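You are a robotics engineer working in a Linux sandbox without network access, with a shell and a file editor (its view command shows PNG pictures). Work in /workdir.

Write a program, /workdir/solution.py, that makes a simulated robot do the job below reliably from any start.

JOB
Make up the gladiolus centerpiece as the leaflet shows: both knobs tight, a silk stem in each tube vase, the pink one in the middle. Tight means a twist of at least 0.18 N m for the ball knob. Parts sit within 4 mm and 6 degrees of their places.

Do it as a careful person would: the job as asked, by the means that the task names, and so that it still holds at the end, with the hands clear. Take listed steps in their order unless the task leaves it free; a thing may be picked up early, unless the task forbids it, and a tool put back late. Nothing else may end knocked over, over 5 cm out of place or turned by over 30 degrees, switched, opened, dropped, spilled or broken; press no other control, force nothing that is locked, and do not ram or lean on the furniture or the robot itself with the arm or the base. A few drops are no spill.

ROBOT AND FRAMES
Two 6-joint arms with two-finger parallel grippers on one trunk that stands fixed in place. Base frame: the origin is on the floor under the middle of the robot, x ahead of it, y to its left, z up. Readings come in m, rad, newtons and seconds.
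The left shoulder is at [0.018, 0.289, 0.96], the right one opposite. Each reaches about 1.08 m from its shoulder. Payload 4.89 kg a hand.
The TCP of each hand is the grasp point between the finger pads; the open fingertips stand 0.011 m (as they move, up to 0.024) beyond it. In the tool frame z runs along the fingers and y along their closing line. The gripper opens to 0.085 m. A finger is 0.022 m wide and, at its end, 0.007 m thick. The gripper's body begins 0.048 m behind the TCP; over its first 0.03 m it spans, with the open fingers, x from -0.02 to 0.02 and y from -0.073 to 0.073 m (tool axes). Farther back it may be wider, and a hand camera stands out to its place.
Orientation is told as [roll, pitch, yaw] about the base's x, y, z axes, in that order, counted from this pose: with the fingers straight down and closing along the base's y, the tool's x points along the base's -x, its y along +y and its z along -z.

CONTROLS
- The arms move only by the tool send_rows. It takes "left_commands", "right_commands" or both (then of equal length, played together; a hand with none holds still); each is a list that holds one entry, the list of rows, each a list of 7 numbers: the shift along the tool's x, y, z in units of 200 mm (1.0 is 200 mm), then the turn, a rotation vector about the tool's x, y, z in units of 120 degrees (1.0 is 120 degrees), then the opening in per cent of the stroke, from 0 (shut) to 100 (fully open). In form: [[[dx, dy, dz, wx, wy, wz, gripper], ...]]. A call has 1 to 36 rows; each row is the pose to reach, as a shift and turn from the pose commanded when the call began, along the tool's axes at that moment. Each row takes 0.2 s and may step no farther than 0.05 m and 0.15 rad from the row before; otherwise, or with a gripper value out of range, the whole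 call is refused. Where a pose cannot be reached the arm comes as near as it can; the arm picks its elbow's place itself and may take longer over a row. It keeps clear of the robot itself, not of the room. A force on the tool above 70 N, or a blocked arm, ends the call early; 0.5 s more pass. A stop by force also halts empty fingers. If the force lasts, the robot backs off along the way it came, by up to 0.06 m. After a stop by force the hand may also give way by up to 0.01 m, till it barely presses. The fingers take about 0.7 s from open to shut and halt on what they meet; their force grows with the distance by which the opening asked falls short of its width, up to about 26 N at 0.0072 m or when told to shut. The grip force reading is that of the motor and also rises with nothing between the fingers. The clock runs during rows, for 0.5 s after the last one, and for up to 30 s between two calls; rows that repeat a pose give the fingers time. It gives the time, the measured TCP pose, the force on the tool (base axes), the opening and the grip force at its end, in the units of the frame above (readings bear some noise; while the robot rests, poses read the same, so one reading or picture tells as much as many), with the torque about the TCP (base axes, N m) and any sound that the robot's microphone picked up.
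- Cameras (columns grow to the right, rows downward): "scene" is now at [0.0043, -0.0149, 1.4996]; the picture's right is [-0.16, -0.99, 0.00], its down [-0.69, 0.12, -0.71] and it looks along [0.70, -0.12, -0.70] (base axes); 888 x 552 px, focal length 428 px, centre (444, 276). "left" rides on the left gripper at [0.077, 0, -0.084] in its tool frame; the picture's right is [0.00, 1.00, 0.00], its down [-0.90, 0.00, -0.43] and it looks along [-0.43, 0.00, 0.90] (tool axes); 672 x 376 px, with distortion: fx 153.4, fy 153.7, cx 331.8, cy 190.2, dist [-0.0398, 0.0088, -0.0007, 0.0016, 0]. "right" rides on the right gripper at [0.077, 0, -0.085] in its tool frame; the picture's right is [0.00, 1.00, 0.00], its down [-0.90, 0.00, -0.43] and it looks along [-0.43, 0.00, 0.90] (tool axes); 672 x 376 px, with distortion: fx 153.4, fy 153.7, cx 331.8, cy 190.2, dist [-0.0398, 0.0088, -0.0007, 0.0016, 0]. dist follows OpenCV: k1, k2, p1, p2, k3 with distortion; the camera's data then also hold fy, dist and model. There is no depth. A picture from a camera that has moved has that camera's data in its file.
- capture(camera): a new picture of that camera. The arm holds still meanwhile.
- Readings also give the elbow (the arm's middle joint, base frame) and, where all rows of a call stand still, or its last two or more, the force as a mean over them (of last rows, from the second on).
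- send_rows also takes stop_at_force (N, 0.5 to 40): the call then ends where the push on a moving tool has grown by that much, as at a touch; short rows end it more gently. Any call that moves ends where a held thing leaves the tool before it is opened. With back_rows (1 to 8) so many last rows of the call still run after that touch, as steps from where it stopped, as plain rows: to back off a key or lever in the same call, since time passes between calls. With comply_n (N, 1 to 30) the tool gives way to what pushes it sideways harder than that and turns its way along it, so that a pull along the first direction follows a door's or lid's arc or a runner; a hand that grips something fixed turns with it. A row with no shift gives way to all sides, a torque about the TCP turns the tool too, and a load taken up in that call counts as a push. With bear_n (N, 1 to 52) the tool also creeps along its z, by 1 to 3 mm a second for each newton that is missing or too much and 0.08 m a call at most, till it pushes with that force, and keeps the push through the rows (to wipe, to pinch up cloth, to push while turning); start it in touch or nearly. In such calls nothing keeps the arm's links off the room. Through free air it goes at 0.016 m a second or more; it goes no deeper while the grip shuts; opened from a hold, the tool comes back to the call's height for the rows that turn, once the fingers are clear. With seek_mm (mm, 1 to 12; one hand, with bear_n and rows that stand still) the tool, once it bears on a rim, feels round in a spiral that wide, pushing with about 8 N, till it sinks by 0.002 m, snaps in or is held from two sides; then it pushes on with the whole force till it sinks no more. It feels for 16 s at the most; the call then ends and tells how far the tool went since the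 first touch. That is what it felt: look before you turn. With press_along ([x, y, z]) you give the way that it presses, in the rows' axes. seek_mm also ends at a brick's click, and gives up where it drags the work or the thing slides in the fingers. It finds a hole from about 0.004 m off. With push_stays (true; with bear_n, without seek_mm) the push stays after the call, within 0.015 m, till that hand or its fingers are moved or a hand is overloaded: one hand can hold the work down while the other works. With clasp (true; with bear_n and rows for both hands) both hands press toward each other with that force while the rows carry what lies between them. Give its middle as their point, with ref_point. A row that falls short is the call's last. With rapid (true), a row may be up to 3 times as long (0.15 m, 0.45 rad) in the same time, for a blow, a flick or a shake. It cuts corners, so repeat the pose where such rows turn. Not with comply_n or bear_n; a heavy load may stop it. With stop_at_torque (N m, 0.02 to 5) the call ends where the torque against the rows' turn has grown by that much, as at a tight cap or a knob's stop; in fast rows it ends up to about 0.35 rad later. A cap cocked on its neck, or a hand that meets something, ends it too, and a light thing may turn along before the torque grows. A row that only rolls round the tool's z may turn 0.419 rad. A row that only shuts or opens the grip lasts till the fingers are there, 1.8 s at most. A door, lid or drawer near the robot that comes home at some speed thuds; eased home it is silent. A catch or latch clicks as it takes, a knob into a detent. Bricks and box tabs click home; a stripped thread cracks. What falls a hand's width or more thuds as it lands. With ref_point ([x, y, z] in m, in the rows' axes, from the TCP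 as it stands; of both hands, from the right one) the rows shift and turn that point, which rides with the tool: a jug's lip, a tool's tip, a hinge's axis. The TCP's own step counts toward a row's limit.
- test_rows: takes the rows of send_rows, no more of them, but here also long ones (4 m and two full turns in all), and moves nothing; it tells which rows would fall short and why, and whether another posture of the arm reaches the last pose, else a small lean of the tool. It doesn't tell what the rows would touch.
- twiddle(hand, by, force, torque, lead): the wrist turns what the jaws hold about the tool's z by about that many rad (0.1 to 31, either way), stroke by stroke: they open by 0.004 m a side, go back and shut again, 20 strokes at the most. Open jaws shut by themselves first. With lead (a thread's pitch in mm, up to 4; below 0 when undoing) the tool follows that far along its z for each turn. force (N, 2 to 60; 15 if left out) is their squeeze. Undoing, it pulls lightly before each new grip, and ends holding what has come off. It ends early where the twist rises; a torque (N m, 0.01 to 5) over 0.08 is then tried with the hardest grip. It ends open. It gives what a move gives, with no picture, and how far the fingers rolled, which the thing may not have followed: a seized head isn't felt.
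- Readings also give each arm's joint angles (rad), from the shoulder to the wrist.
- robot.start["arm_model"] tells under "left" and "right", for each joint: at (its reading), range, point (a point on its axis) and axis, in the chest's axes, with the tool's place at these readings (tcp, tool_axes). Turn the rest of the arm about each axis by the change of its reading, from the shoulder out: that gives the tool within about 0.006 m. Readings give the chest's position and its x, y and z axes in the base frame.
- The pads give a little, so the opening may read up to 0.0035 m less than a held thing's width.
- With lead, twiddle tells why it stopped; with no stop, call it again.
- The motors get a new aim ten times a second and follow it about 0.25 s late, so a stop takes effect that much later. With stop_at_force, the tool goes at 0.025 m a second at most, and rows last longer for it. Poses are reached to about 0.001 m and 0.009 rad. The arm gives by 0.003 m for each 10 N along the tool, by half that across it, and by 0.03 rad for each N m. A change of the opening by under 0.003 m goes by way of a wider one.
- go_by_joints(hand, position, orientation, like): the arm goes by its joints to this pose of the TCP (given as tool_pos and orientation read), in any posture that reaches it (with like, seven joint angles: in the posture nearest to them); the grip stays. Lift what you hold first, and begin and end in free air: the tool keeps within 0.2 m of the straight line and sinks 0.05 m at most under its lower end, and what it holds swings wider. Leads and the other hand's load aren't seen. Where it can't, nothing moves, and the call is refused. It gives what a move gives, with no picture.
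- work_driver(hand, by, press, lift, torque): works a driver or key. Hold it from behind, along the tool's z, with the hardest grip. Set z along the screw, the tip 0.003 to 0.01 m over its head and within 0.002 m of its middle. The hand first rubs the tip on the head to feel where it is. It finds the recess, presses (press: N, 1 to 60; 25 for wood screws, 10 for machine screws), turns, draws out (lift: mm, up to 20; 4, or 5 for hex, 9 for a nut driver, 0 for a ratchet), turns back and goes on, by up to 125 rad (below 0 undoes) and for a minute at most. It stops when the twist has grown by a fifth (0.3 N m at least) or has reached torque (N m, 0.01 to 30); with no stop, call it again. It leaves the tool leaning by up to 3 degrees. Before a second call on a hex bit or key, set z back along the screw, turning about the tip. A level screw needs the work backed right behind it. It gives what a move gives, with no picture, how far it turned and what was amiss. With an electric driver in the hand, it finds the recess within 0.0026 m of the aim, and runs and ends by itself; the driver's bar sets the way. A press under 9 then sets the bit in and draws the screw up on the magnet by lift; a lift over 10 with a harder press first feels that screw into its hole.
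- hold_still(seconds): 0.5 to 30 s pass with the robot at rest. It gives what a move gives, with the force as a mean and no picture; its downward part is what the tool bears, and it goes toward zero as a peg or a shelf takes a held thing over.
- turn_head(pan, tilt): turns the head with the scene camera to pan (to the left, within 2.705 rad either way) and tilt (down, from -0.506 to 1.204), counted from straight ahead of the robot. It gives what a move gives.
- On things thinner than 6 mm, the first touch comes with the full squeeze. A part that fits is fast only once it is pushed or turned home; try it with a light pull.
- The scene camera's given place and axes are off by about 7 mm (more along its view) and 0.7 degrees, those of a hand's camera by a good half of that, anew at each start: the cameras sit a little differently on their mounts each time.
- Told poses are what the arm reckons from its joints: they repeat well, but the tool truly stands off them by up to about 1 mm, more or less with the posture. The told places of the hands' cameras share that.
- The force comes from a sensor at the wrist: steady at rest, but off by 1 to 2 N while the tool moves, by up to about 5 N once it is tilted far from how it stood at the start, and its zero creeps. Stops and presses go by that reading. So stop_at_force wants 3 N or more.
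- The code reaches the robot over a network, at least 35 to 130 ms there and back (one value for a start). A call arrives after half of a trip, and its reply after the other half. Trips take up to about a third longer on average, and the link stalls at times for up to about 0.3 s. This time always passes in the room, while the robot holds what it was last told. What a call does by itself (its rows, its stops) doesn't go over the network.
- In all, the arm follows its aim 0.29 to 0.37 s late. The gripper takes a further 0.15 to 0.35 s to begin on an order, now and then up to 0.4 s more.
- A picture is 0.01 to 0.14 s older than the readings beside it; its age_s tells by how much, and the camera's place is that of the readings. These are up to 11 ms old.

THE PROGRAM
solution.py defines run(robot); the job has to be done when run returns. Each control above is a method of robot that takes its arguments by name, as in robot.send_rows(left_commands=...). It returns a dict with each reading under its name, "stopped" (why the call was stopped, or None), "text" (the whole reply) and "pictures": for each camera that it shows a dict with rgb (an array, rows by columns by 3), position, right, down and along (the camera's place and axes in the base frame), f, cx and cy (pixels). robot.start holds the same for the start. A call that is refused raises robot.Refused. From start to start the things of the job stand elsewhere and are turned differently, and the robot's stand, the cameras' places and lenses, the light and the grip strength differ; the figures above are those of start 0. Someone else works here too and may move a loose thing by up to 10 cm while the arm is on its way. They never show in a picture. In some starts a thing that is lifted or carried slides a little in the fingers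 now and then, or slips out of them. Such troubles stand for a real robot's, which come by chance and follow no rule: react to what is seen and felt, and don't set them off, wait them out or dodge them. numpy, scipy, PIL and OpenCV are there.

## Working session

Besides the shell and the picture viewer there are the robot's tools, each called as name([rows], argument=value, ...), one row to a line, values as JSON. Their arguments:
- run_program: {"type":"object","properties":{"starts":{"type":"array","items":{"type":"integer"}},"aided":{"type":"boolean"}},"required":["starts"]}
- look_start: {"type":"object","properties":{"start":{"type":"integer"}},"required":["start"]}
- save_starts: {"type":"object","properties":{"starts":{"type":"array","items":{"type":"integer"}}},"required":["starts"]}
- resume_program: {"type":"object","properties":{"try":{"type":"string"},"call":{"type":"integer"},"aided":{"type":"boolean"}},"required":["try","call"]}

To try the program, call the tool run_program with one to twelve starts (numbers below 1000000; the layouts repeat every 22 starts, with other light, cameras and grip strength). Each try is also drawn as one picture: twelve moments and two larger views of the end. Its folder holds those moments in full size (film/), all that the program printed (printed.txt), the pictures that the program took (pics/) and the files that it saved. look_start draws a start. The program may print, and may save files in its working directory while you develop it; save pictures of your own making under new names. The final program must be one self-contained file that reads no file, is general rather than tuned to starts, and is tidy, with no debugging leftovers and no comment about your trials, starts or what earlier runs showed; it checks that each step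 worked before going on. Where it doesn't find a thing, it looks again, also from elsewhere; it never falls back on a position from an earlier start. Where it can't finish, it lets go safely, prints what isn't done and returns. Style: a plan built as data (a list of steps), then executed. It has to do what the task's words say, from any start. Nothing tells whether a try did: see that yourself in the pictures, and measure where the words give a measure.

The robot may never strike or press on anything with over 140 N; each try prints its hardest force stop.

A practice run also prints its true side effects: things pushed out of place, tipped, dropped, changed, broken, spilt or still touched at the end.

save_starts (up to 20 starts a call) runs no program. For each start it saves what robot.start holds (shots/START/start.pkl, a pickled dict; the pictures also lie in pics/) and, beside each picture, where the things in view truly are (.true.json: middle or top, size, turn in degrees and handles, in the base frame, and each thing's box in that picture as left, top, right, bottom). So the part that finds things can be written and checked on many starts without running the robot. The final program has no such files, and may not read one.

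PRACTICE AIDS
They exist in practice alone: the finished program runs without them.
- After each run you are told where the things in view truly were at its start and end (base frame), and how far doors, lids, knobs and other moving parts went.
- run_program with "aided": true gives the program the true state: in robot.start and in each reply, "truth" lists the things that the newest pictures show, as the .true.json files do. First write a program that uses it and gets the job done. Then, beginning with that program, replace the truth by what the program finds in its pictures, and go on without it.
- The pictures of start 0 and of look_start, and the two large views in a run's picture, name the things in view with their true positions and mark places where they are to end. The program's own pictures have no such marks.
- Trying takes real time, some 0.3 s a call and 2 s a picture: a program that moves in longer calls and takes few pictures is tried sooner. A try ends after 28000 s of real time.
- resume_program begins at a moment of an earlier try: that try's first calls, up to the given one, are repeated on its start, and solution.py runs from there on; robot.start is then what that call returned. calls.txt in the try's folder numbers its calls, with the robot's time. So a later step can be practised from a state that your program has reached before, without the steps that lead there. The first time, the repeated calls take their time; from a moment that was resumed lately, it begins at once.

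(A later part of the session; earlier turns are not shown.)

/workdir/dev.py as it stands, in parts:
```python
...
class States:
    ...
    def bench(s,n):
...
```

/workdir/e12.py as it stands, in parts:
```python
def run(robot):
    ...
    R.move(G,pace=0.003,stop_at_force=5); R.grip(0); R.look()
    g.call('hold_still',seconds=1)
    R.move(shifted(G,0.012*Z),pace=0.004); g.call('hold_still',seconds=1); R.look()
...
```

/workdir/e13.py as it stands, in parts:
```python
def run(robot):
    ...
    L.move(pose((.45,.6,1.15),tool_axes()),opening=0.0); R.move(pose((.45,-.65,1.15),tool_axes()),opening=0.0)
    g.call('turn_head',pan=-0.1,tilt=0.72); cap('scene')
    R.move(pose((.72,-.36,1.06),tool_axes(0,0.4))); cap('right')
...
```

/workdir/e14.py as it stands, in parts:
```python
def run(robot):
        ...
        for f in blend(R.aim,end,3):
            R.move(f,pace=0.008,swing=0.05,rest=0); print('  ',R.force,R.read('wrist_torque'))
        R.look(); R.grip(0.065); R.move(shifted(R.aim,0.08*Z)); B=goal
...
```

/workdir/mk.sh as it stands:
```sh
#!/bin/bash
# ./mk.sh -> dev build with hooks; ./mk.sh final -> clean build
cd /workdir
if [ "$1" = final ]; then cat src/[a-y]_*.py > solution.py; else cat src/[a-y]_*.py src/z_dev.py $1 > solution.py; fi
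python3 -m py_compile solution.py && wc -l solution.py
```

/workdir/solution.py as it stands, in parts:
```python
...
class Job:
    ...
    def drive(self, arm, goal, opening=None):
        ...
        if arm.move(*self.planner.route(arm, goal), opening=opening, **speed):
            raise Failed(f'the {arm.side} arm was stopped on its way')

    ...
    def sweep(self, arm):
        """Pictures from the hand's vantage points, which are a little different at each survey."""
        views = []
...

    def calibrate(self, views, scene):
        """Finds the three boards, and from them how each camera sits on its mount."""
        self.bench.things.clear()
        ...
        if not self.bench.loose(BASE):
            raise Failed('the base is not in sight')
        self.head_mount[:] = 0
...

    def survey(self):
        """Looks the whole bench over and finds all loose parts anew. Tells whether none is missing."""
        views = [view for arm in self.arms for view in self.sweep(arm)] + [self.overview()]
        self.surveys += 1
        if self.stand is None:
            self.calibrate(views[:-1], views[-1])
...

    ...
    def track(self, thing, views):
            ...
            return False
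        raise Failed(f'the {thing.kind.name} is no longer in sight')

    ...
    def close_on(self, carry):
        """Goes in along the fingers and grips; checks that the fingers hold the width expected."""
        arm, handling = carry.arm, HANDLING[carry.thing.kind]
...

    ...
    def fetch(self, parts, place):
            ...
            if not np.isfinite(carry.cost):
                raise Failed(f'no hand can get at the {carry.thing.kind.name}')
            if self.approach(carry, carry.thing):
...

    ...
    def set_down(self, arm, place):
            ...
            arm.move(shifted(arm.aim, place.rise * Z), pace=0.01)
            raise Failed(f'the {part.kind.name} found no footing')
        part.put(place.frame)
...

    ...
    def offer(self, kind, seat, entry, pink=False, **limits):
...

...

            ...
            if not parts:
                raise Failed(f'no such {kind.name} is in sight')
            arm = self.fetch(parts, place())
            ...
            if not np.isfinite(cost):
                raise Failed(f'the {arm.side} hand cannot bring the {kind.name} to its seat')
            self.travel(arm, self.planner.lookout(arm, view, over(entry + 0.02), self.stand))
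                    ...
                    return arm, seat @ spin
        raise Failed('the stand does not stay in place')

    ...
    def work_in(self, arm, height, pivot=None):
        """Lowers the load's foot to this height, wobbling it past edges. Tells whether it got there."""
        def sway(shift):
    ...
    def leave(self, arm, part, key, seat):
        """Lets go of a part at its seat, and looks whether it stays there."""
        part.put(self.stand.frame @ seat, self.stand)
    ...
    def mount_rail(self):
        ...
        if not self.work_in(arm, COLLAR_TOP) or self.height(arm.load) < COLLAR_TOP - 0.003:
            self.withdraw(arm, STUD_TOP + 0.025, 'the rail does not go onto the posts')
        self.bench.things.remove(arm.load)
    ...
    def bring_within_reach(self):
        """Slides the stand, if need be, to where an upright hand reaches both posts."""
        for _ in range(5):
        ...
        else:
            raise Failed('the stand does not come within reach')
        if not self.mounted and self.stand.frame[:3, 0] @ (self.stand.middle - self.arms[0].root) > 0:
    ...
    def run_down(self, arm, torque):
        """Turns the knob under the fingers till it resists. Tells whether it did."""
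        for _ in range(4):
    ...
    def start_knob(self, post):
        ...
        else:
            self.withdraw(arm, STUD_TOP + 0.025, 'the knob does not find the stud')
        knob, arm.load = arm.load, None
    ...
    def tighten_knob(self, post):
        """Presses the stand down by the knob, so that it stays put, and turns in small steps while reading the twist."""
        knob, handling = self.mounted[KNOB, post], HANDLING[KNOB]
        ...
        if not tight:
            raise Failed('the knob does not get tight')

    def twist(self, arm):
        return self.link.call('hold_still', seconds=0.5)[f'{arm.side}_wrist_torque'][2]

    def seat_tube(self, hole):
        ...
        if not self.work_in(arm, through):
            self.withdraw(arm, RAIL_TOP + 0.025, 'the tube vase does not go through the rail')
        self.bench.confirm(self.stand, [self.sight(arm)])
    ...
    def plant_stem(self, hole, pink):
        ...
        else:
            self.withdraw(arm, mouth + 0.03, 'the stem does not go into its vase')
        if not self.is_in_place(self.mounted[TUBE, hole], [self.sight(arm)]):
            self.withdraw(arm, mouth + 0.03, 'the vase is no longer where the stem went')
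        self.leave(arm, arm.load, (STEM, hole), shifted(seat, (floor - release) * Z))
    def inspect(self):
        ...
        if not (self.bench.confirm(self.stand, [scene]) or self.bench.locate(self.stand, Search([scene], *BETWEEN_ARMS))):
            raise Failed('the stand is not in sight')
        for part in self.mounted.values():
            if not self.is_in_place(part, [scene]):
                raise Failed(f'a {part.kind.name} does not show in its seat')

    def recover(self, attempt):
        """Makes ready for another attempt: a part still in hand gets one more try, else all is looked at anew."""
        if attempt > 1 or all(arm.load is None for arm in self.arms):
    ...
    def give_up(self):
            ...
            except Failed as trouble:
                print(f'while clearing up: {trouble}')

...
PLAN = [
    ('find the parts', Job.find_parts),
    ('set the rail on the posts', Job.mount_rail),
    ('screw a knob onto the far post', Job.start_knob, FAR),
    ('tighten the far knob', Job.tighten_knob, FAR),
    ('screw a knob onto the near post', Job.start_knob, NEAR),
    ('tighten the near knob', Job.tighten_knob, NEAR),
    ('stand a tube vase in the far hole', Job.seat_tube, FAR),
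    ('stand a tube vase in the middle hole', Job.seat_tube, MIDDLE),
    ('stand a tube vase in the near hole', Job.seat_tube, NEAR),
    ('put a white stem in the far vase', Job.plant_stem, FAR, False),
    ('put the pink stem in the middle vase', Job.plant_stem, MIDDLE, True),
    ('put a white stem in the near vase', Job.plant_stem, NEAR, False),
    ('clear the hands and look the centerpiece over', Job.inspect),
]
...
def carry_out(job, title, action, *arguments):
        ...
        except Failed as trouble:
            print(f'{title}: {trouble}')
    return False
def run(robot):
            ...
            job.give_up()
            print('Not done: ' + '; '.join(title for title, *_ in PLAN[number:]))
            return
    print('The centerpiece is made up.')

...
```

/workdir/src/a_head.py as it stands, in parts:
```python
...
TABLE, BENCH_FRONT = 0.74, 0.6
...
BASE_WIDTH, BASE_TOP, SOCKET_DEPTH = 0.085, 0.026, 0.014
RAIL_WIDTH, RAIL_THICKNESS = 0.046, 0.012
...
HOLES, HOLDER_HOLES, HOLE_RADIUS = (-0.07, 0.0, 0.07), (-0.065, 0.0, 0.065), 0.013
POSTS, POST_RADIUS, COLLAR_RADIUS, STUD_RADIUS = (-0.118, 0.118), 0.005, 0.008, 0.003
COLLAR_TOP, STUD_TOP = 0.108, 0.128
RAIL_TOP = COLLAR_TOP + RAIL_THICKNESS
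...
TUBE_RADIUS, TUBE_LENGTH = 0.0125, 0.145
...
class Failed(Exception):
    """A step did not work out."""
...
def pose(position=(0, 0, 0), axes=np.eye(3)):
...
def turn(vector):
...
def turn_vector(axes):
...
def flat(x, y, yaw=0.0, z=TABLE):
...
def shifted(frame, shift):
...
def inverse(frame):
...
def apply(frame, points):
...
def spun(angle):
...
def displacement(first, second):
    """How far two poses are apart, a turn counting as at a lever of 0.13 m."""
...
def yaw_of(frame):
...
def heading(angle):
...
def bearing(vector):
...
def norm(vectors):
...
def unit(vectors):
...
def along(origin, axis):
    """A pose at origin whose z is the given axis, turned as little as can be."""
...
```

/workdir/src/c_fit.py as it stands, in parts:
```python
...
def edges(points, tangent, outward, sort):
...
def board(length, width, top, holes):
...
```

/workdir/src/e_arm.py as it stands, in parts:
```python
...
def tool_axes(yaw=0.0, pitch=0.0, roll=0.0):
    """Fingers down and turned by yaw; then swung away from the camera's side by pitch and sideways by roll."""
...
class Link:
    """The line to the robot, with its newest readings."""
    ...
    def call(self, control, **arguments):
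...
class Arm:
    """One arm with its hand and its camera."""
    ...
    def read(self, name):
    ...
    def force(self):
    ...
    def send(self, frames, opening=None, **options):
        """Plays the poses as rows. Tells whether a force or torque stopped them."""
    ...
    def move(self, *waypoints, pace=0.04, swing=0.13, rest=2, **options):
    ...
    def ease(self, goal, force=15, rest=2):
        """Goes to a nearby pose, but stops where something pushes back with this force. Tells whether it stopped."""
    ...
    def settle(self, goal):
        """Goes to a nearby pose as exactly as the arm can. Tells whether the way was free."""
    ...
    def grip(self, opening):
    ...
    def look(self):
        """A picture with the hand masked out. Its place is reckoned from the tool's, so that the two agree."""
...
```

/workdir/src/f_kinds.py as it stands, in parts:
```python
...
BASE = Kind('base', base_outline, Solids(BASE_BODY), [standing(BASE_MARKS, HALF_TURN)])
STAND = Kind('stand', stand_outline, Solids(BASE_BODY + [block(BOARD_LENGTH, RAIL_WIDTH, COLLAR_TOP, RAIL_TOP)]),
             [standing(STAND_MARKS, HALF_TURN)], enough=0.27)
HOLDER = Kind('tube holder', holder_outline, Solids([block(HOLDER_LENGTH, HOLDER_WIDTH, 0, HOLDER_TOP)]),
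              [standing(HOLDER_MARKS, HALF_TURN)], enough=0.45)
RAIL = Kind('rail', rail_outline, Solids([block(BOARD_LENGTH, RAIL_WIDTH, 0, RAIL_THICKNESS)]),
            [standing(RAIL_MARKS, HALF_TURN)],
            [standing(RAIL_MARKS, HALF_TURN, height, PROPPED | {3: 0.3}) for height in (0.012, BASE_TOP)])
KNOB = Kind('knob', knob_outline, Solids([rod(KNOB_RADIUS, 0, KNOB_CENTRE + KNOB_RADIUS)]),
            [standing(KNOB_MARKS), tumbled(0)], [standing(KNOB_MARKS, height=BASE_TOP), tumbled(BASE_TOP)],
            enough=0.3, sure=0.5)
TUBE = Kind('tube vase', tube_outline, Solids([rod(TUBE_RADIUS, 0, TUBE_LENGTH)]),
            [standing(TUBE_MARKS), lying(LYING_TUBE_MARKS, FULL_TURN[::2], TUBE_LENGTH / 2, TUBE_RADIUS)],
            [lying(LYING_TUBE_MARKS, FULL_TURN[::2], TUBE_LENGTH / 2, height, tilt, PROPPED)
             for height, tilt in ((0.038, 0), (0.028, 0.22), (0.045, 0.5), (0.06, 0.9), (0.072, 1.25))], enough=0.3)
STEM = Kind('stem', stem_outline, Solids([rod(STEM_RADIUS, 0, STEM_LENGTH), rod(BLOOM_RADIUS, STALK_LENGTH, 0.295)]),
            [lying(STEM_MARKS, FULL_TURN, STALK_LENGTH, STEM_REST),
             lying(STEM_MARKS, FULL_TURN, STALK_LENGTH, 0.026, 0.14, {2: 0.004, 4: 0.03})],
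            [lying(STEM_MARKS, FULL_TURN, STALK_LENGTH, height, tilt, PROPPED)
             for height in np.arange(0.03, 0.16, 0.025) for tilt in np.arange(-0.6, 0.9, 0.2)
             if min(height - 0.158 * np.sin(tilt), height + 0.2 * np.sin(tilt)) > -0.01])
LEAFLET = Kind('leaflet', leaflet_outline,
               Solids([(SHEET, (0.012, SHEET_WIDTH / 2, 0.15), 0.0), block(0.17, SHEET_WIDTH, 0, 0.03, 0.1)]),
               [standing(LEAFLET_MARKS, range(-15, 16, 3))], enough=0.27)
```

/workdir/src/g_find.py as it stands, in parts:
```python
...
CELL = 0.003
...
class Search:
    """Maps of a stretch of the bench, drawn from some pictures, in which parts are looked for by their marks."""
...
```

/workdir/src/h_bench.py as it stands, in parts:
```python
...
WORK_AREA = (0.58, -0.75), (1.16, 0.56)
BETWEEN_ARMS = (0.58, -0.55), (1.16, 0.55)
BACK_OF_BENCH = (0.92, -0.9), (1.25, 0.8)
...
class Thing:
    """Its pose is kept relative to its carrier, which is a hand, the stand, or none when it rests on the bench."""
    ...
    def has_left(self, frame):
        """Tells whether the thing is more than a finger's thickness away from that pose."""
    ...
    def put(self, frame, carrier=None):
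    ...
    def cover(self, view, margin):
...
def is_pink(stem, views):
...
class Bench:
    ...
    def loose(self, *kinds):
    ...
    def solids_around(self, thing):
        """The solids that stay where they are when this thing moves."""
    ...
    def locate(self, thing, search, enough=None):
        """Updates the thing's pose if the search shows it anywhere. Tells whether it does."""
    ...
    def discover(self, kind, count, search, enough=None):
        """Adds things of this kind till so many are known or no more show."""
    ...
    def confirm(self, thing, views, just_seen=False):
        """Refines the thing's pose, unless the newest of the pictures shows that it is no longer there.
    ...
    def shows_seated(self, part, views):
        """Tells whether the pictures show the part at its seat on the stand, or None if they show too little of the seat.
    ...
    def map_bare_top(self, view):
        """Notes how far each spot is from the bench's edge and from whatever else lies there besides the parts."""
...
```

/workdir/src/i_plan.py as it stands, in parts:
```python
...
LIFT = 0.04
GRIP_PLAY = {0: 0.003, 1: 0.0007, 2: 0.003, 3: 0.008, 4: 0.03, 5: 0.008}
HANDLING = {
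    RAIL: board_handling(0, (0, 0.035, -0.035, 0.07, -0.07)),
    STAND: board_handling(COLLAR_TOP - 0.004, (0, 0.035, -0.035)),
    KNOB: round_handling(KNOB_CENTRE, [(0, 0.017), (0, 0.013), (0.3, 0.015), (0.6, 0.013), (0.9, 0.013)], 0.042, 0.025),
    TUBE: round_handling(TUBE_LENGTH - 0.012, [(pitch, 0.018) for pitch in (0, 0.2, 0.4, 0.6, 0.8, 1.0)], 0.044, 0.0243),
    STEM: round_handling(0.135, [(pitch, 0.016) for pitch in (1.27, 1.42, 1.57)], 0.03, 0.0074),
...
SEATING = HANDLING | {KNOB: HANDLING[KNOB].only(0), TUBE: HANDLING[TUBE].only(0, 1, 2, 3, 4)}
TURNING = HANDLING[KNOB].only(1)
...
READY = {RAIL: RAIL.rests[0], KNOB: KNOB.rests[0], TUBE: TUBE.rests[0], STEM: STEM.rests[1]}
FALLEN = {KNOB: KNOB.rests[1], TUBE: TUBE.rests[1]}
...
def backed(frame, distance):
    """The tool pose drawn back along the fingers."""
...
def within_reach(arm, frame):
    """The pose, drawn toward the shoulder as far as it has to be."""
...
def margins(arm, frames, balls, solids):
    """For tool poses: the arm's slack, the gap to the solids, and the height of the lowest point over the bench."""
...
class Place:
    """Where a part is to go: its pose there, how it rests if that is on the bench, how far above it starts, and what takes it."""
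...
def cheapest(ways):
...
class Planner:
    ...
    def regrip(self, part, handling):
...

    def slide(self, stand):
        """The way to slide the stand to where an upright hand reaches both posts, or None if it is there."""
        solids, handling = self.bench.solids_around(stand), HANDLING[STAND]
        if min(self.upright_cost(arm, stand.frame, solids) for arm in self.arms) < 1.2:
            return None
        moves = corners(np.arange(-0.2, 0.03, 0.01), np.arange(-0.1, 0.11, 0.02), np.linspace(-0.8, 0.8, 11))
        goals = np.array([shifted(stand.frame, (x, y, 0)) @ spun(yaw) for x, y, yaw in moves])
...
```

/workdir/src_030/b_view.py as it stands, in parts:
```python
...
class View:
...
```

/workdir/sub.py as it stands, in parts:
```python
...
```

```bash
cd /workdir && cat > src/j_job.py <<'E'
# ---------------------------------------------------------------- the job

# Poses from which the left hand looks the bench over: x, y, z, yaw, pitch. The right hand mirrors them.
VANTAGES = ((0.74, 0.44, 1.0, 0.0, 0.3), (0.8, 0.25, 0.96, 1.3, 0.0),
            (0.76, 0.08, 0.97, -0.3, 0.5), (0.78, 0.12, 0.96, -1.9, 0.0))
COUNTS = {RAIL: 1, HOLDER: 1, TUBE: 3, STEM: 3, KNOB: 2}
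TUBE_SEAT = BASE_TOP - SOCKET_DEPTH
TIGHT = 0.225


@dataclass(frozen=True)
class Seat:
    """A place on the stand for one part; `number` picks the post or the hole."""
    kind: Kind
    number: int
    pink: bool = False

    @property
    def local(self):
        if self.kind is KNOB:
            return pose((POSTS[self.number], 0, RAIL_TOP))
        return pose((HOLES[self.number], 0, TUBE_SEAT + 0.008 * (self.kind is STEM)))


def probes(*radii):
    """Level offsets to try: none, and then rings of these radii."""
    rings = [radius * heading(np.arange(6 * k) * np.pi / (3 * k)) for k, radius in enumerate(radii, 1)]
    return np.vstack([np.zeros(3), *rings])


def sway(offset, pivot):
    """The move that offsets a load's foot: a plain shift, or a lean about a pivot at the rail's height."""
    if pivot is None:
        return pose(offset)
    return pose(pivot) @ pose(axes=turn(np.cross(offset, Z) / (COLLAR_TOP - BASE_TOP + 0.006))) @ pose(-pivot)


class Job:
    def __init__(self, robot):
        self.link = Link(robot)
        self.arms = [Arm(self.link, side) for side in ('right', 'left')]
        self.head_mount = np.zeros(6)
        self.bench = Bench()
        self.planner = Planner(self.arms, self.bench)
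        self.stand = None
        self.mounted = {}
        self.filling = None
        self.surveys = 0

    @property
    def laden(self):
        return next((arm for arm in self.arms if arm.load is not None), None)

    def height(self, thing):
        return thing.frame[2, 3] - self.stand.frame[2, 3]

    # ------------------------------------------------------------ getting about

    def drive(self, arm, goal, opening=None):
        arm.aim = arm.frame
        if not self.planner.is_clear(arm, arm.aim):
            arm.ease(within_reach(arm, backed(arm.aim, 0.06) if arm.load is None else shifted(arm.aim, 0.06 * Z)))
        speed = dict(pace=0.04, swing=0.13) if arm.load is None else dict(pace=0.025, swing=0.09)
        if arm.move(*self.planner.route(arm, goal), opening=opening, **speed):
            raise Failed(f'the {arm.side} arm was stopped on its way')

    def park(self, *arms):
        for arm in arms:
            if displacement(arm.frame, arm.home) > 0.02:
                self.drive(arm, arm.home)

    def travel(self, arm, goal, opening=None):
        self.park(*(other for other in self.arms if other is not arm))
        self.drive(arm, goal, opening)

    def close_in(self, arm, goal):
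        if not arm.settle(goal):
            raise Failed(f'something is in the way of the {arm.side} hand')

    # ------------------------------------------------------------ looking

    def overview(self):
        self.park(*self.arms)
        self.link.call('turn_head', pan=-0.1, tilt=0.72)
        return self.link.view('scene', self.head_mount)

    def sweep(self, arm):
        """Pictures from the hand's vantage points, which are a little different at each survey."""
        views = []
        for x, y, z, yaw, pitch in VANTAGES:
            shift = 0.05 * heading(2.4 * self.surveys) * (self.surveys > 0)
            frame = within_reach(arm, pose(shift + (x, -arm.inward * y, z), tool_axes(-arm.inward * yaw, pitch)))
            if margins(arm, frame[None], arm.balls, self.bench.solids())[1] > 0.03:
                self.travel(arm, frame, 0.0)
                views.append(arm.look())
        return views

    def calibrate(self, views, scene):
        """Finds the three boards, and from them how each camera sits on its mount."""
        self.bench.things.clear()
        search = Search(views, *BETWEEN_ARMS)
        for kind in (BASE, RAIL, HOLDER):
            self.bench.discover(kind, 1, search, enough=0.15)
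        fits = [self.bench.fit(board, views) for board in self.bench.things]
        if fits:
            adjust(fits, (6, 5, 4, 3, 2, 1.5, 1.5), [(arm.mount, HAND_MOUNT) for arm in self.arms])
        self.bench.things = [Thing(fit.kind, fit.frame, fit.kind.rests[0]) for fit in fits if fit.agreement > 0.55]
        if not self.bench.loose(BASE):
            raise Failed('the base is not in sight')
        self.head_mount[:] = 0
        search, corner = Search([scene], *BETWEEN_ARMS), -20 * CELL * (X + Y)
        scores = sum(search.scores(board.rest, shifted(board.frame, corner), (41, 41)) for board in self.bench.things)
        offset = corner + CELL * np.r_[np.unravel_index(scores.argmax(), scores.shape), 0]
        self.head_mount[:3] = -offset @ scene.told[:3, :3]
        adjust([self.bench.fit(board, [scene], freedom={0: 0.0003, 1: 0.0003}) for board in self.bench.things],
               mounts=[(self.head_mount, HEAD_MOUNT)])
        self.bench.discover(LEAFLET, 2, Search([scene], *BACK_OF_BENCH))
        self.stand = self.bench.loose(BASE)[0]

    def has_rail(self, shows):
        """Takes the base for a stand with its rail if the test `shows` then finds it. Tells whether it does."""
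        self.stand.kind = STAND
        if not shows(self.stand):
            self.stand.kind = BASE
        return self.stand.kind is STAND

    def survey(self):
        """Looks the whole bench over and finds all loose parts anew. Tells whether none is missing.

        A part that was lost at its seat may have dropped into it, so that seat is looked at too.
        """
        views = [view for arm in self.arms for view in self.sweep(arm)] + [self.overview()]
        self.surveys += 1
        if self.stand is None:
            self.calibrate(views[:-1], views[-1])
        self.mounted.pop(self.filling, None)
        self.bench.things = [self.stand, *self.bench.loose(LEAFLET), *self.mounted.values()]
        near, wide = Search(views, *BETWEEN_ARMS), Search(views, *WORK_AREA)
        if self.filling is RAIL:
            self.has_rail(lambda stand: self.bench.locate(stand, near, BASE.enough))
        if not self.bench.locate(self.stand, near):
            raise Failed('the base is not in sight')
        if isinstance(seat := self.filling, Seat):
            part = Thing(seat.kind, seat.local, seat.kind.rests[0], self.stand, seat.pink)
            if self.bench.shows_seated(part, views):
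                self.bench.things.append(part)
                self.mounted[seat] = part
        counts = {kind: count for kind, count in COUNTS.items() if kind is not RAIL or self.stand.kind is BASE}
        for kind, count in counts.items():
            self.bench.discover(kind, count, wide if kind is STEM else near)
        self.bench.map_bare_top(views[-1])
        return all(self.bench.count(kind) == count for kind, count in counts.items())

    def sight(self, arm):
        """A picture from a laden hand. It renews the load's pose in the fingers, and has the load masked out."""
        view, load = arm.look(), arm.load
        pads = backed(view.tool, 0.012 - fingertip(arm.width))
        unmoved, as_last = (refit(self.bench.fit(load, [view], view.tool @ local, GRIP_PLAY, pads), 9)
                            for local in (arm.as_gripped, load.local))
        fit = as_last if as_last.agreement > unmoved.agreement + 0.1 else unmoved
        if fit.agreement > 0.35:
            load.local = inverse(view.tool) @ fit.frame
        load.cover(view, 2)
        return view

    def track(self, thing, views):
        """Renews the thing's pose from the pictures. Tells whether it is still where it was."""
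        before, around = thing.frame, (thing.middle - 0.14, thing.middle + 0.14)
        if not (self.bench.confirm(thing, views) or self.bench.locate(thing, Search(views[-1:], *around))):
            raise Failed(f'the {thing.kind.name} is no longer in sight')
        return not thing.has_left(before)

    # ------------------------------------------------------------ picking up and setting down

    def reach_for(self, choose):
        """Goes to just short of the grasp that `choose` plans, looking twice on the way; plans anew if things have moved."""
        for _ in range(6):
            carry = choose()
            if not np.isfinite(carry.cost):
                raise Failed(f'no hand can get at the {carry.thing.kind.name}')
            arm, landmark = carry.arm, carry.thing.carrier or carry.thing
            self.travel(arm, within_reach(arm, backed(carry.grasp, 0.11)), HANDLING[carry.thing.kind].opening)
            views = [arm.look()]
            if self.track(landmark, views):
                self.close_in(arm, backed(carry.grasp, 0.04))
                if self.track(landmark, views + [arm.look()]):
                    return carry
        raise Failed(f'the {landmark.kind.name} does not stay in place')

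    def close_on(self, carry):
        """Goes in along the fingers and grips; checks that the fingers hold the width expected."""
        arm, kind = carry.arm, carry.thing.kind
        blocked = arm.ease(carry.grasp, 5)
        if not blocked:
            arm.grip(0.0)
        if blocked or abs(arm.width - HANDLING[kind].width) > 0.004:
            self.let_go(arm, kind)
            raise Failed(f'the {arm.side} hand got no proper grip on the {kind.name}')

    def take(self, carry):
        self.close_on(carry)
        arm, part = carry.arm, carry.thing
        part.put(part.frame @ carry.spin, arm)
        arm.load, arm.as_gripped = part, part.local
        return arm

    def let_go(self, arm, kind):
        arm.load = None
        arm.grip(HANDLING[kind].opening)
        arm.ease(within_reach(arm, backed(arm.aim, 0.06)))

    def fetch(self, parts, place):
        """Lifts the handiest of the parts in a grip that can take it to the place, regripping on the bench if need be."""
        for _ in range(6):
            carry = self.reach_for(lambda: cheapest(self.planner.carry(part, place) for part in parts))
            arm = self.take(carry)
            arm.ease(shifted(arm.aim, LIFT * Z))
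            if carry.place is place:
                return arm
            self.set_down(arm, carry.place)
        raise Failed(f'the {parts[0].kind.name} could not be got into the right grip')

    def lower(self, arm, height, force):
        """Brings the load's foot to this height, unless it touches first. Tells whether it touched."""
        return arm.ease(shifted(arm.aim, (height - self.height(arm.load)) * Z), force, rest=1)

    def withdraw(self, arm, height, trouble):
        self.lower(arm, height, 15)
        raise Failed(trouble)

    def set_down(self, arm, place):
        part, ground = arm.load, place.frame[2, 3] - TABLE
        frame = place.frame @ self.planner.aim_at(arm, place)[1]
        self.travel(arm, shifted(frame, place.rise * Z) @ inverse(part.local))
        self.sight(arm)
        self.close_in(arm, shifted(frame, 0.015 * Z) @ inverse(part.local))
        if not self.lower(arm, ground - 0.008, 4) or abs(self.height(part) - ground) > 0.008:
            self.withdraw(arm, ground + place.rise, f'the {part.kind.name} found no footing')
        part.put(place.frame)
        part.rest = place.rest
        self.let_go(arm, part.kind)

    def empty_hands(self):
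        """Puts a part that is in hand down on a free spot, or on another if that does not work."""
        arm = self.laden
        if arm is None:
            return
        rests = [ways[arm.load.kind] for ways in (READY, FALLEN) if arm.load.kind in ways]
        spots = [spot for rest in rests for spot in self.planner.free_spots(arm.load, rest)]
        spots.sort(key=lambda spot: self.planner.aim_at(arm, spot)[0] + 5 * (spot.rest is not rests[0]))
        for spot in spots[:4]:
            try:
                self.set_down(arm, spot)
            except Failed as trouble:
                print(f'while emptying the hand: {trouble}')
            if arm.load is None:
                return
        raise Failed(f'there is nowhere to put the {arm.load.kind.name} down')

    # ------------------------------------------------------------ fitting parts to the stand

    def offer(self, kind, goal, entry, pink=False, into=None):
        """Brings a part of this kind to the height `entry` over its goal, a pose on the stand. Returns the arm."""
        def place():
            return Place(self.stand.frame @ goal, rise=entry + 0.02 - goal[2, 3], into=into)

        def over(height):
            return shifted(self.stand.frame @ goal @ spin, (height - goal[2, 3]) * Z) @ inverse(arm.load.local)

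        parts = [part for part in self.bench.loose(kind) if part.pink == pink]
        if self.laden is None and not parts:
            raise Failed(f'no such {kind.name} is in sight')
        arm = self.laden or self.fetch(parts, place())
        view = self.sight(arm)
        for _ in range(4):
            cost, spin = self.planner.aim_at(arm, place())
            if not np.isfinite(cost):
                raise Failed(f'the {arm.side} hand cannot bring the {kind.name} to its seat')
            self.travel(arm, self.planner.lookout(arm, view, over(entry + 0.02), self.stand))
            view = self.sight(arm)
            if self.track(self.stand, [view]):
                self.travel(arm, over(entry + 0.02))
                views = [view, self.sight(arm)]
                if kind is STEM or self.track(self.stand, views):
                    self.close_in(arm, over(entry))
                    return arm
        raise Failed('the stand does not stay in place')

    def feel_for(self, arm, rim, sink, floor, offsets, pivot=None):
        """Lowers the load toward `floor` at one offset after another, till its foot goes `sink` deeper than a rim.

        The rim's height is the given one or that of the highest touch. Returns the depth found, or zero.
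        """
        over = arm.aim
        for offset in offsets:
            if norm(offset) > 0 or over is not arm.aim:
                arm.ease(sway(offset, pivot) @ over)
            self.lower(arm, floor, 4)
            depth = rim - self.height(arm.load)
            if depth > sink:
                return depth
            rim -= min(depth, 0)
            over = shifted(over, ((arm.frame - over)[2, 3] + 0.003) * Z)
            arm.ease(sway(offset, pivot) @ over, rest=0)
        arm.ease(over)
        return 0.0

    def work_in(self, arm, height, pivot=None):
        """Lowers the load's foot to this height, wobbling it past edges. Tells whether it got there."""
        for phase, radius in enumerate((0.002, 0.0013, 0.0028, 0.002, 0.0035)):
            if self.height(arm.load) > height + 0.001:
                self.lower(arm, height - 0.004, 6)
            if self.height(arm.load) < height + 0.003:
                return True
            top = shifted(arm.aim, 0.0015 * Z)
            rows = [sway(radius * heading(phase + 2.5 * (i // 2)), pivot) @ shifted(top, -0.00018 * i * Z) for i in range(32)]
            if arm.send([top] * 2 + rows + [shifted(top, -0.0065 * Z)] * 2, stop_at_force=8):
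                arm.ease(top)
                self.sight(arm)
        return False

    def leave(self, arm, part, seat):
        """Lets go of a part at its seat, and looks whether it stays there."""
        part.put(self.stand.frame @ seat.local, self.stand)
        self.mounted[seat] = part
        self.let_go(arm, part.kind)
        if self.bench.shows_seated(part, [arm.look()]) is False:
            raise Failed(f'the {part.kind.name} does not show in its seat')

    def bring_within_reach(self):
        """Slides the stand, if need be, to where an upright hand reaches both posts."""
        for _ in range(4):
            if self.planner.is_handy(self.stand):
                if not self.mounted and self.stand.frame[:3, 0] @ (self.stand.middle - self.arms[0].root) > 0:
                    self.stand.put(self.stand.frame @ spun(np.pi))
                return
            self.empty_hands()
            carry = self.reach_for(lambda: self.planner.slide(self.stand))
            self.close_on(carry)
            arm, level = carry.arm, self.stand.frame[2, 3]
            goal = flat(*carry.place.frame[:2, 3], yaw_of(carry.place.frame), level)
            arm.move(goal @ inverse(self.stand.frame) @ arm.aim, pace=0.005, swing=0.04, stop_at_force=15)
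            reached = arm.frame @ inverse(carry.spin @ carry.grip)
            self.stand.put(flat(*reached[:2, 3], yaw_of(reached), level))
            self.let_go(arm, STAND)
            self.track(self.stand, [arm.look()])
        raise Failed('the stand does not come within reach')

    def set_on_stud(self, seat):
        """Sets a knob on its stud. A first touch beside the hole tells how high it stands when it is not on."""
        arm = self.offer(KNOB, seat.local, STUD_TOP + 0.006)
        offsets = [0.0045 * arm.aim[:3, 1], *probes(0.002, 0.004)]
        if not 0 < self.feel_for(arm, 0.0, 0.0011, RAIL_TOP, offsets) < 0.005:
            self.withdraw(arm, STUD_TOP + 0.025, 'the knob does not find the stud')
        return arm

    def run_down(self, arm, torque):
        """Turns the knob under the fingers till it resists. Tells whether it did."""
        for _ in range(4):
            reply = self.link.call('twiddle', hand=arm.side, by=31, force=15, torque=torque, lead=1.0)
            arm.aim = arm.frame
            if reply['stopped']:
                return 'twist' in reply['stopped']
        return False

    def thread_tube(self, seat, hole):
        """Brings a tube's foot through the rail's hole. That it passed there tells how it leans, and it is set upright."""
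        arm = self.offer(TUBE, seat.local, RAIL_TOP + 0.005)
        tube, through, gripped = arm.load, COLLAR_TOP - 0.008, TUBE_LENGTH - 0.012
        if not (self.feel_for(arm, RAIL_TOP, 0.005, through - 0.004, probes(0.004, 0.008)) and self.work_in(arm, through)
                and self.bench.confirm(self.stand, [self.sight(arm)], just_seen=True)):
            self.withdraw(arm, RAIL_TOP + 0.025, 'the tube vase does not go through the rail')
        centre, pinch = apply(self.stand.frame, hole), apply(tube.frame, gripped * Z)
        tube.put(along(pinch, unit(pinch - centre)) @ spun(yaw_of(tube.frame)) @ pose(-gripped * Z), arm)
        arm.settle(flat(*centre[:2], yaw_of(tube.frame), tube.frame[2, 3]) @ inverse(tube.local))
        return arm

    def twist(self, arm):
        return self.link.call('hold_still', seconds=0.5)[f'{arm.side}_wrist_torque'][2]

    # ------------------------------------------------------------ the steps

    def find_parts(self):
        if not self.survey():
            self.survey()

    def mount_rail(self):
        self.filling = RAIL
        if self.stand.kind is STAND:
            return
        arm = self.offer(RAIL, pose(COLLAR_TOP * Z), STUD_TOP + 0.004)
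        if not self.work_in(arm, COLLAR_TOP) or self.height(arm.load) < COLLAR_TOP - 0.003:
            self.withdraw(arm, STUD_TOP + 0.025, 'the rail does not go onto the posts')
        self.bench.things.remove(arm.load)
        self.let_go(arm, RAIL)
        if not self.has_rail(lambda stand: self.bench.confirm(stand, [arm.look()])):
            raise Failed('the rail does not show on the posts')

    def start_knob(self, post):
        self.filling = seat = Seat(KNOB, post)
        self.bring_within_reach()
        if seat in self.mounted:
            arm = self.take(self.reach_for(lambda: self.planner.regrip(self.mounted[seat], TURNING)))
        else:
            arm = self.set_on_stud(seat)
        knob, arm.load = arm.load, None
        self.run_down(arm, 0.08)
        self.leave(arm, knob, seat)

    def tighten_knob(self, post):
        """Presses the stand down by the knob, so that it stays put, and turns in small steps while reading the twist."""
        self.filling = None
        self.bring_within_reach()
        carry = self.reach_for(lambda: self.planner.regrip(self.mounted[Seat(KNOB, post)], TURNING))
        arm = carry.arm
        unloaded = np.mean([self.twist(arm) for _ in range(4)])
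        self.close_on(carry)
        arm.move(backed(arm.aim, -0.005), pace=0.001)
        twists = [0.0] * 3
        while len(twists) < 25 and np.mean(twists[-3:]) < TIGHT:
            arm.move(arm.aim @ spun(0.04))
            twists.append(arm.read('wrist_torque')[2] - unloaded)
        arm.move(arm.frame)
        tight = np.mean(twists[-3:]) >= TIGHT or self.run_down(arm, TIGHT)
        self.let_go(arm, KNOB)
        if not tight:
            raise Failed('the knob does not get tight')

    def seat_tube(self, number):
        """Once a tube is through the rail it is let go there in any case; if it stands too high, it is taken again."""
        self.filling = seat = Seat(TUBE, number)
        hole = HOLES[number], 0, RAIL_TOP - RAIL_THICKNESS / 2
        if seat not in self.mounted:
            arm = self.thread_tube(seat, hole)
        elif self.height(self.mounted[seat]) > TUBE_SEAT + 0.003:
            arm = self.take(self.reach_for(lambda: self.planner.regrip(self.mounted[seat], SEATING[TUBE])))
        else:
            return
        tube, pivot = arm.load, apply(self.stand.frame, hole)
        self.lower(arm, BASE_TOP + 0.005, 6)
        if self.feel_for(arm, BASE_TOP, 0.005, TUBE_SEAT - 0.004, probes(0.0035, 0.007), pivot):
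            self.work_in(arm, TUBE_SEAT, pivot)
        self.leave(arm, tube, seat)
        if self.height(tube) > TUBE_SEAT + 0.003:
            raise Failed('the tube vase is not down in its socket')

    def plant_stem(self, number, pink):
        """The stem is let go a little above the vase's floor, where the fingers are still clear of its mouth."""
        self.filling = seat = Seat(STEM, number, pink)
        if seat in self.mounted:
            return
        vase, mouth, release = self.mounted[Seat(TUBE, number)], TUBE_SEAT + TUBE_LENGTH, shifted(seat.local, 0.017 * Z)
        arm = self.offer(STEM, release, mouth + 0.012, pink, vase)
        if not self.feel_for(arm, mouth, mouth - release[2, 3] - 0.015, release[2, 3], probes(0.006)):
            self.withdraw(arm, mouth + 0.03, 'the stem does not go into its vase')
        if self.bench.shows_seated(replace(vase), [self.sight(arm)]) is False:
            self.withdraw(arm, mouth + 0.03, 'the vase is no longer where the stem went')
        self.leave(arm, arm.load, seat)

    def inspect(self):
        scene = self.overview()
        if not (self.bench.confirm(self.stand, [scene]) or self.bench.locate(self.stand, Search([scene], *BETWEEN_ARMS))):
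            raise Failed('the stand is not in sight')
        for part in self.mounted.values():
            if part.kind is not STEM and self.bench.shows_seated(part, [scene]) is False:
                raise Failed(f'a {part.kind.name} does not show in its seat')

    # ------------------------------------------------------------ after trouble

    def recover(self, attempt):
        """Makes ready for another attempt: a part still in hand gets one more try, else all is looked at anew."""
        if attempt % 2 == 0 or self.laden is None:
            self.empty_hands()
            self.survey()

    def lay_down_here(self):
        if (arm := self.laden) is not None:
            self.lower(arm, -0.01, 4)
            self.let_go(arm, arm.load.kind)

    def give_up(self):
        for action in (self.empty_hands, self.lay_down_here, lambda: self.park(*self.arms)):
            try:
                action()
            except Failed as trouble:
                print(f'while clearing up: {trouble}')


FAR, MIDDLE, NEAR = 0, 1, -1
PLAN = [
    ('find the parts', Job.find_parts),
    ('set the rail on the posts', Job.mount_rail),
    ('screw a knob onto the far post', Job.start_knob, FAR),
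    ('tighten the far knob', Job.tighten_knob, FAR),
    ('screw a knob onto the near post', Job.start_knob, NEAR),
    ('tighten the near knob', Job.tighten_knob, NEAR),
    ('stand a tube vase in the far hole', Job.seat_tube, FAR),
    ('stand a tube vase in the middle hole', Job.seat_tube, MIDDLE),
    ('stand a tube vase in the near hole', Job.seat_tube, NEAR),
    ('put a white stem in the far vase', Job.plant_stem, FAR, False),
    ('put the pink stem in the middle vase', Job.plant_stem, MIDDLE, True),
    ('put a white stem in the near vase', Job.plant_stem, NEAR, False),
    ('clear the hands and look the centerpiece over', Job.inspect),
]
ATTEMPTS = 10


def carry_out(job, title, action, *arguments):
    """Does one step of the plan, with several attempts. Tells whether it worked."""
    for attempt in range(ATTEMPTS):
        try:
            if attempt and action not in (Job.find_parts, Job.inspect):
                job.recover(attempt)
            action(job, *arguments)
            return True
        except Failed as trouble:
            print(f'{title}: {trouble}')
    return False


def run(robot):
    job = Job(robot)
    for number, step in enumerate(PLAN):
        if not carry_out(job, *step):
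            job.give_up()
            print('Not done: ' + '; '.join(title for title, *_ in PLAN[number:]))
            return
    print('The centerpiece is made up.')
E
python3 - <<'E'
exec(open('/workdir/sub.py').read())
sub('i_plan.py','''    def slide(self, stand):
        """The way to slide the stand to where an upright hand reaches both posts, or None if it is there."""
        solids, handling = self.bench.solids_around(stand), HANDLING[STAND]
        if min(self.upright_cost(arm, stand.frame, solids) for arm in self.arms) < 1.2:
            return None
''','''    def is_handy(self, stand):
        return min(self.upright_cost(arm, stand.frame, self.bench.solids_around(stand)) for arm in self.arms) < 1.2

    def slide(self, stand):
        """The way to slide the stand to where an upright hand reaches both posts."""
        solids, handling = self.bench.solids_around(stand), HANDLING[STAND]
''')
E
cat > src/z_dev.py <<'E'


# ================= development hooks
import pickle, time as _time
def _t(job=None): return '%6.1f'%_L[0].readings['time']
_L=[None]
def _p(f): return '(%.4f %.4f %.4f %s)'%(*f[:3,3],'y%.1f'%np.degrees(yaw_of(f)) if f[2,2]>.95 else 'b%.0f t%.2f'%(np.degrees(bearing(f[:3,2])),f[2,2]))
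def _wrap(cls,name,after=None,before=None):
    old=getattr(cls,name)
    def new(self,*a,**k):
        if before: before(self,*a,**k)
        r=old(self,*a,**k)
        if after: after(self,r,*a,**k)
        return r
    setattr(cls,name,new)
_n=[0]; _pics=[0]; _S=[]; _J=[None]
def _ri(t):
    R=[*t.kind.rests,*t.kind.perches]; return R.index(t.rest) if t.rest in R else 0
def _call(s,r,control,**k):
    _L[0]=s; _n[0]+=1
    if control=='capture':
        _pics[0]+=1; j=_J[0]
        _S.append(dict(cam=k['camera'],call=_n[0],camera={a.side:a.camera for a in j.arms},pic={a:b for a,b in r['pictures'][k['camera']].items() if a!='rgb'},read={a:b for a,b in s.readings.items() if a not in('pictures','arm_model','text','truth')},
            mounts=[m.copy() for m in (j.arms[0].mount,j.arms[1].mount,j.head_mount)],things=[(t.kind.name,t.frame,getattr(t.carrier,'side',None) or (t.carrier and 'stand'),t.pink,_ri(t)) for t in j.bench.things]))
        pickle.dump(dict(S=_S,bare=j.bench.bare.astype(np.float16) if j.bench.bare is not None else None),open('states.pkl','wb'))
    for ln in r['text'].split('\n'):
        if 'sound' in ln.lower() or 'heard' in ln: print(_t(),'  SOUND',ln[:150])
    if control=='twiddle': print(_t(),'  twiddle',r.get('fingers rolled'),r['stopped'],r[k['hand']+'_tool_pos'],r[k['hand']+'_force'])
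    elif r['stopped'] and ('as much as was asked' not in r['stopped'] or k.get('stop_at_force')==15) or 'out of reach' in r['text']: print(_t(),'  !! call',_n[0],(r['stopped'] or r['text'])[:110],r.get('left_tool_pos'),r.get('right_tool_pos'))
_wrap(Link,'call',_call)
_adj=adjust; _last=[]
def adjust(fits,*a,**k):
    r=_adj(fits,*a,**k)
    if len(fits)>1: print('   joint',[(f.kind.name,round(float(f.agreement),2)) for f in fits])
    return r
_rf=refit
def refit(*a,**k):
    r=_rf(*a,**k); _last.append(r); return r
_sc=stalk_contrast
def stalk_contrast(*a):
    r=_sc(*a); print('    stalk',r and round(float(r),2)); return r
def _b(s,thing,*a,**k): _last.clear(); s._was=thing.frame
_wrap(Bench,'confirm',lambda s,r,t,v,**k:print(_t(),'  confirm p%d'%_pics[0],t.kind.name,r,'a%.2f n%d'%(_last[0].agreement,_last[0].looked_for),'d%.1f'%(1000*displacement(s._was,t.frame)),_p(t.frame)),_b)
_wrap(Bench,'best_place',lambda s,r,t,S,R,tb:R and print('   best',t.kind.name,'%.2f'%r[0],(_p(r[1]),[*t.kind.rests,*t.kind.perches].index(r[2])) if r[1] is not None else None,'PINK'*int(t.kind is STEM and r[1] is not None and is_pink(r[1],S.views))))
def _s1(s,r,arm):
    d=inverse(arm.as_gripped)@arm.load.local
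    print(_t(),'  in hand p%d'%_pics[0],'a%.2f/%.2f n%d'%(_last[-2].agreement,_last[-1].agreement,_last[-1].looked_for),np.round(d[:3,3]*1000,1),np.round(turn_vector(d)*1000))
_wrap(Job,'sight',_s1)
_wrap(Bench,'shows_seated',lambda s,r,p,v:print(_t(),'  in place p%d'%_pics[0],p.kind.name,r,*['a%.2f n%d %s'%(f.agreement,f.looked_for,np.round((f.frame-s._was)[:3,3]*1000,1)) for f in _last]),_b)
_rfo=Job.reach_for
def _reach(s,choose):
    def ch():
        c=choose()
        if c.arm is not None: print(_t(),' take',c.thing.kind.name,c.arm.side,'c%.1f p%.2f x%.3f r%.2f'%(c.cost,np.arctan2(c.grip[0,2],-c.grip[2,2]),c.grip[0,3],c.grip[2,1]),_p(c.thing.frame),'->',c.place and _p(c.place.frame),'cpu %.0f'%_time.process_time())
        return c
    return _rfo(s,ch)
Job.reach_for=_reach
_wrap(Arm,'grip',lambda arm,r,o:o==0 and print(_t(),'  gripped w%.4f'%arm.width,arm.read('grip_force'),arm.force,'call',_n[0]))
_wrap(Job,'lower',lambda s,r,arm,h,f:print(_t(),'  lower to %.3f:'%h,r,'%.4f'%s.height(arm.load),arm.force))
_wrap(Job,'calibrate',lambda s,r,*a:print('   mounts',*[np.round(m*1000,1) for m in (s.arms[0].mount,s.arms[1].mount,s.head_mount)]))
_co=carry_out
def carry_out(job,title,*a):
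    _L[0]=job.link; _J[0]=job; print(_t(),'STEP',title,'call',_n[0],'cpu %.0f'%_time.process_time())
    return _co(job,title,*a)
_mv=Arm.move
def _move(s,*w,**k):
    tw=len(w)==1 and abs(displacement(s.aim,w[0])-.13*.04)<1e-6
    r=_mv(s,*w,**k)
    if tw: print(' %.2f/%.0f'%(s.read('wrist_torque')[2],s.force[2]),end='')
    return r
Arm.move=_move

import builtins as _bi
_log=open('log.txt','w')
_pr=_bi.print
def print(*a,**k):
    _pr(*a,**k,file=_log,flush=True)
    t=' '.join(map(str,a))
    if not t.startswith(' ') and not t[:1].isdigit() and not t.startswith('-'): _pr(*a,**k)
E
./mk.sh; cat t11.py
```

```text
1982 solution.py
exec(open('dev.py').read())
import sys,time
NAME={BASE:'vase stand base',RAIL:'top rail',HOLDER:'tube holder',KNOB:'ball knob',TUBE:'tube vase',STEM:'silk gladiolus',LEAFLET:'leaflet'}
def mid(kind,f): return apply(f,(0,0,.179)) if kind is STEM else f[:3,3]
def err(T,kind,f): return min([norm(mid(kind,f)[:2]-t['centre'][:2]) for t in T if t['name']==NAME[kind]]+[.999])
def calibrated(s):
    V,T,st=survey(s); V[2].mount=V[1].mount; B=Bench()
    for kind in (BASE,RAIL,HOLDER):
        t=[t for t in T if t['name']==NAME[kind]][0]
        B.things.append(Thing(kind,flat(*t['centre'][:2],np.radians(t['yaw']+(90 if kind is HOLDER else 0))),kind.rests[0]))
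    S=Search(V[:1],*WORK_AREA)
    tot=sum(S.scores(t.kind,shifted(t.frame,(-20*CELL,-20*CELL,0)),(41,41)) for t in B.things)
    d=CELL*(np.array(np.unravel_index(tot.argmax(),tot.shape))-20)
    V[0].mount[:3]=-V[0].told[:2,:3].T@d
    fits=[B.fit(t,V,freedom={0:.001,1:.001,5:.02}) for t in B.things]
    adjust(fits,(5,4,3,2,1.5),[(V[0].mount,HEAD_MOUNT),(V[1].mount,HAND_MOUNT),(V[3].mount,HAND_MOUNT)])
    for t,f in zip(B.things,fits): t.put(f.frame)
    return V,T,st,B,fits
if __name__=='__main__':
  tiles=[]
  for s in map(int,sys.argv[1:]):
    t0=time.time(); V,T,st,B,fits=calibrated(s); out=[]
    for kind,n,S in ((LEAFLET,3,Search(V[:1],*BACK_OF_BENCH)),(TUBE,3,S:=Search(V,*WORK_AREA)),(STEM,3,S),(KNOB,2,S)):
        out.append(kind.name[:4])
        for k in range(n+1):
            t=Thing(kind,pose(),kind.rests[0]); l,t.local,t.rest=B.best_place(t,S)
            if t.local is None: out.append('none'); continue
            e=err(T,kind,t.local); out.append('%.2f%s'%(l,'*' if e<.007 else ' '))
            if k<n and l>kind.enough: B.things.append(t)
    B.map_bare_top(V[0]); tiles.append(np.clip(B.bare[::-1,::-1]*4000,0,255))
    pickle.dump((B.bare,[(t.kind.name,t.local) for t in B.things],st),open(f'v/bench{s}.pkl','wb'))
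    print(s,'%.2f'%min(f.agreement for f in fits),' '.join(out),round(time.time()-t0,1))
  tiles+=[tiles[0]*0]*(-len(tiles)%4)
  cv2.imwrite('v/a.png',np.vstack([np.hstack(tiles[i:i+4]) for i in range(0,len(tiles),4)]))
```

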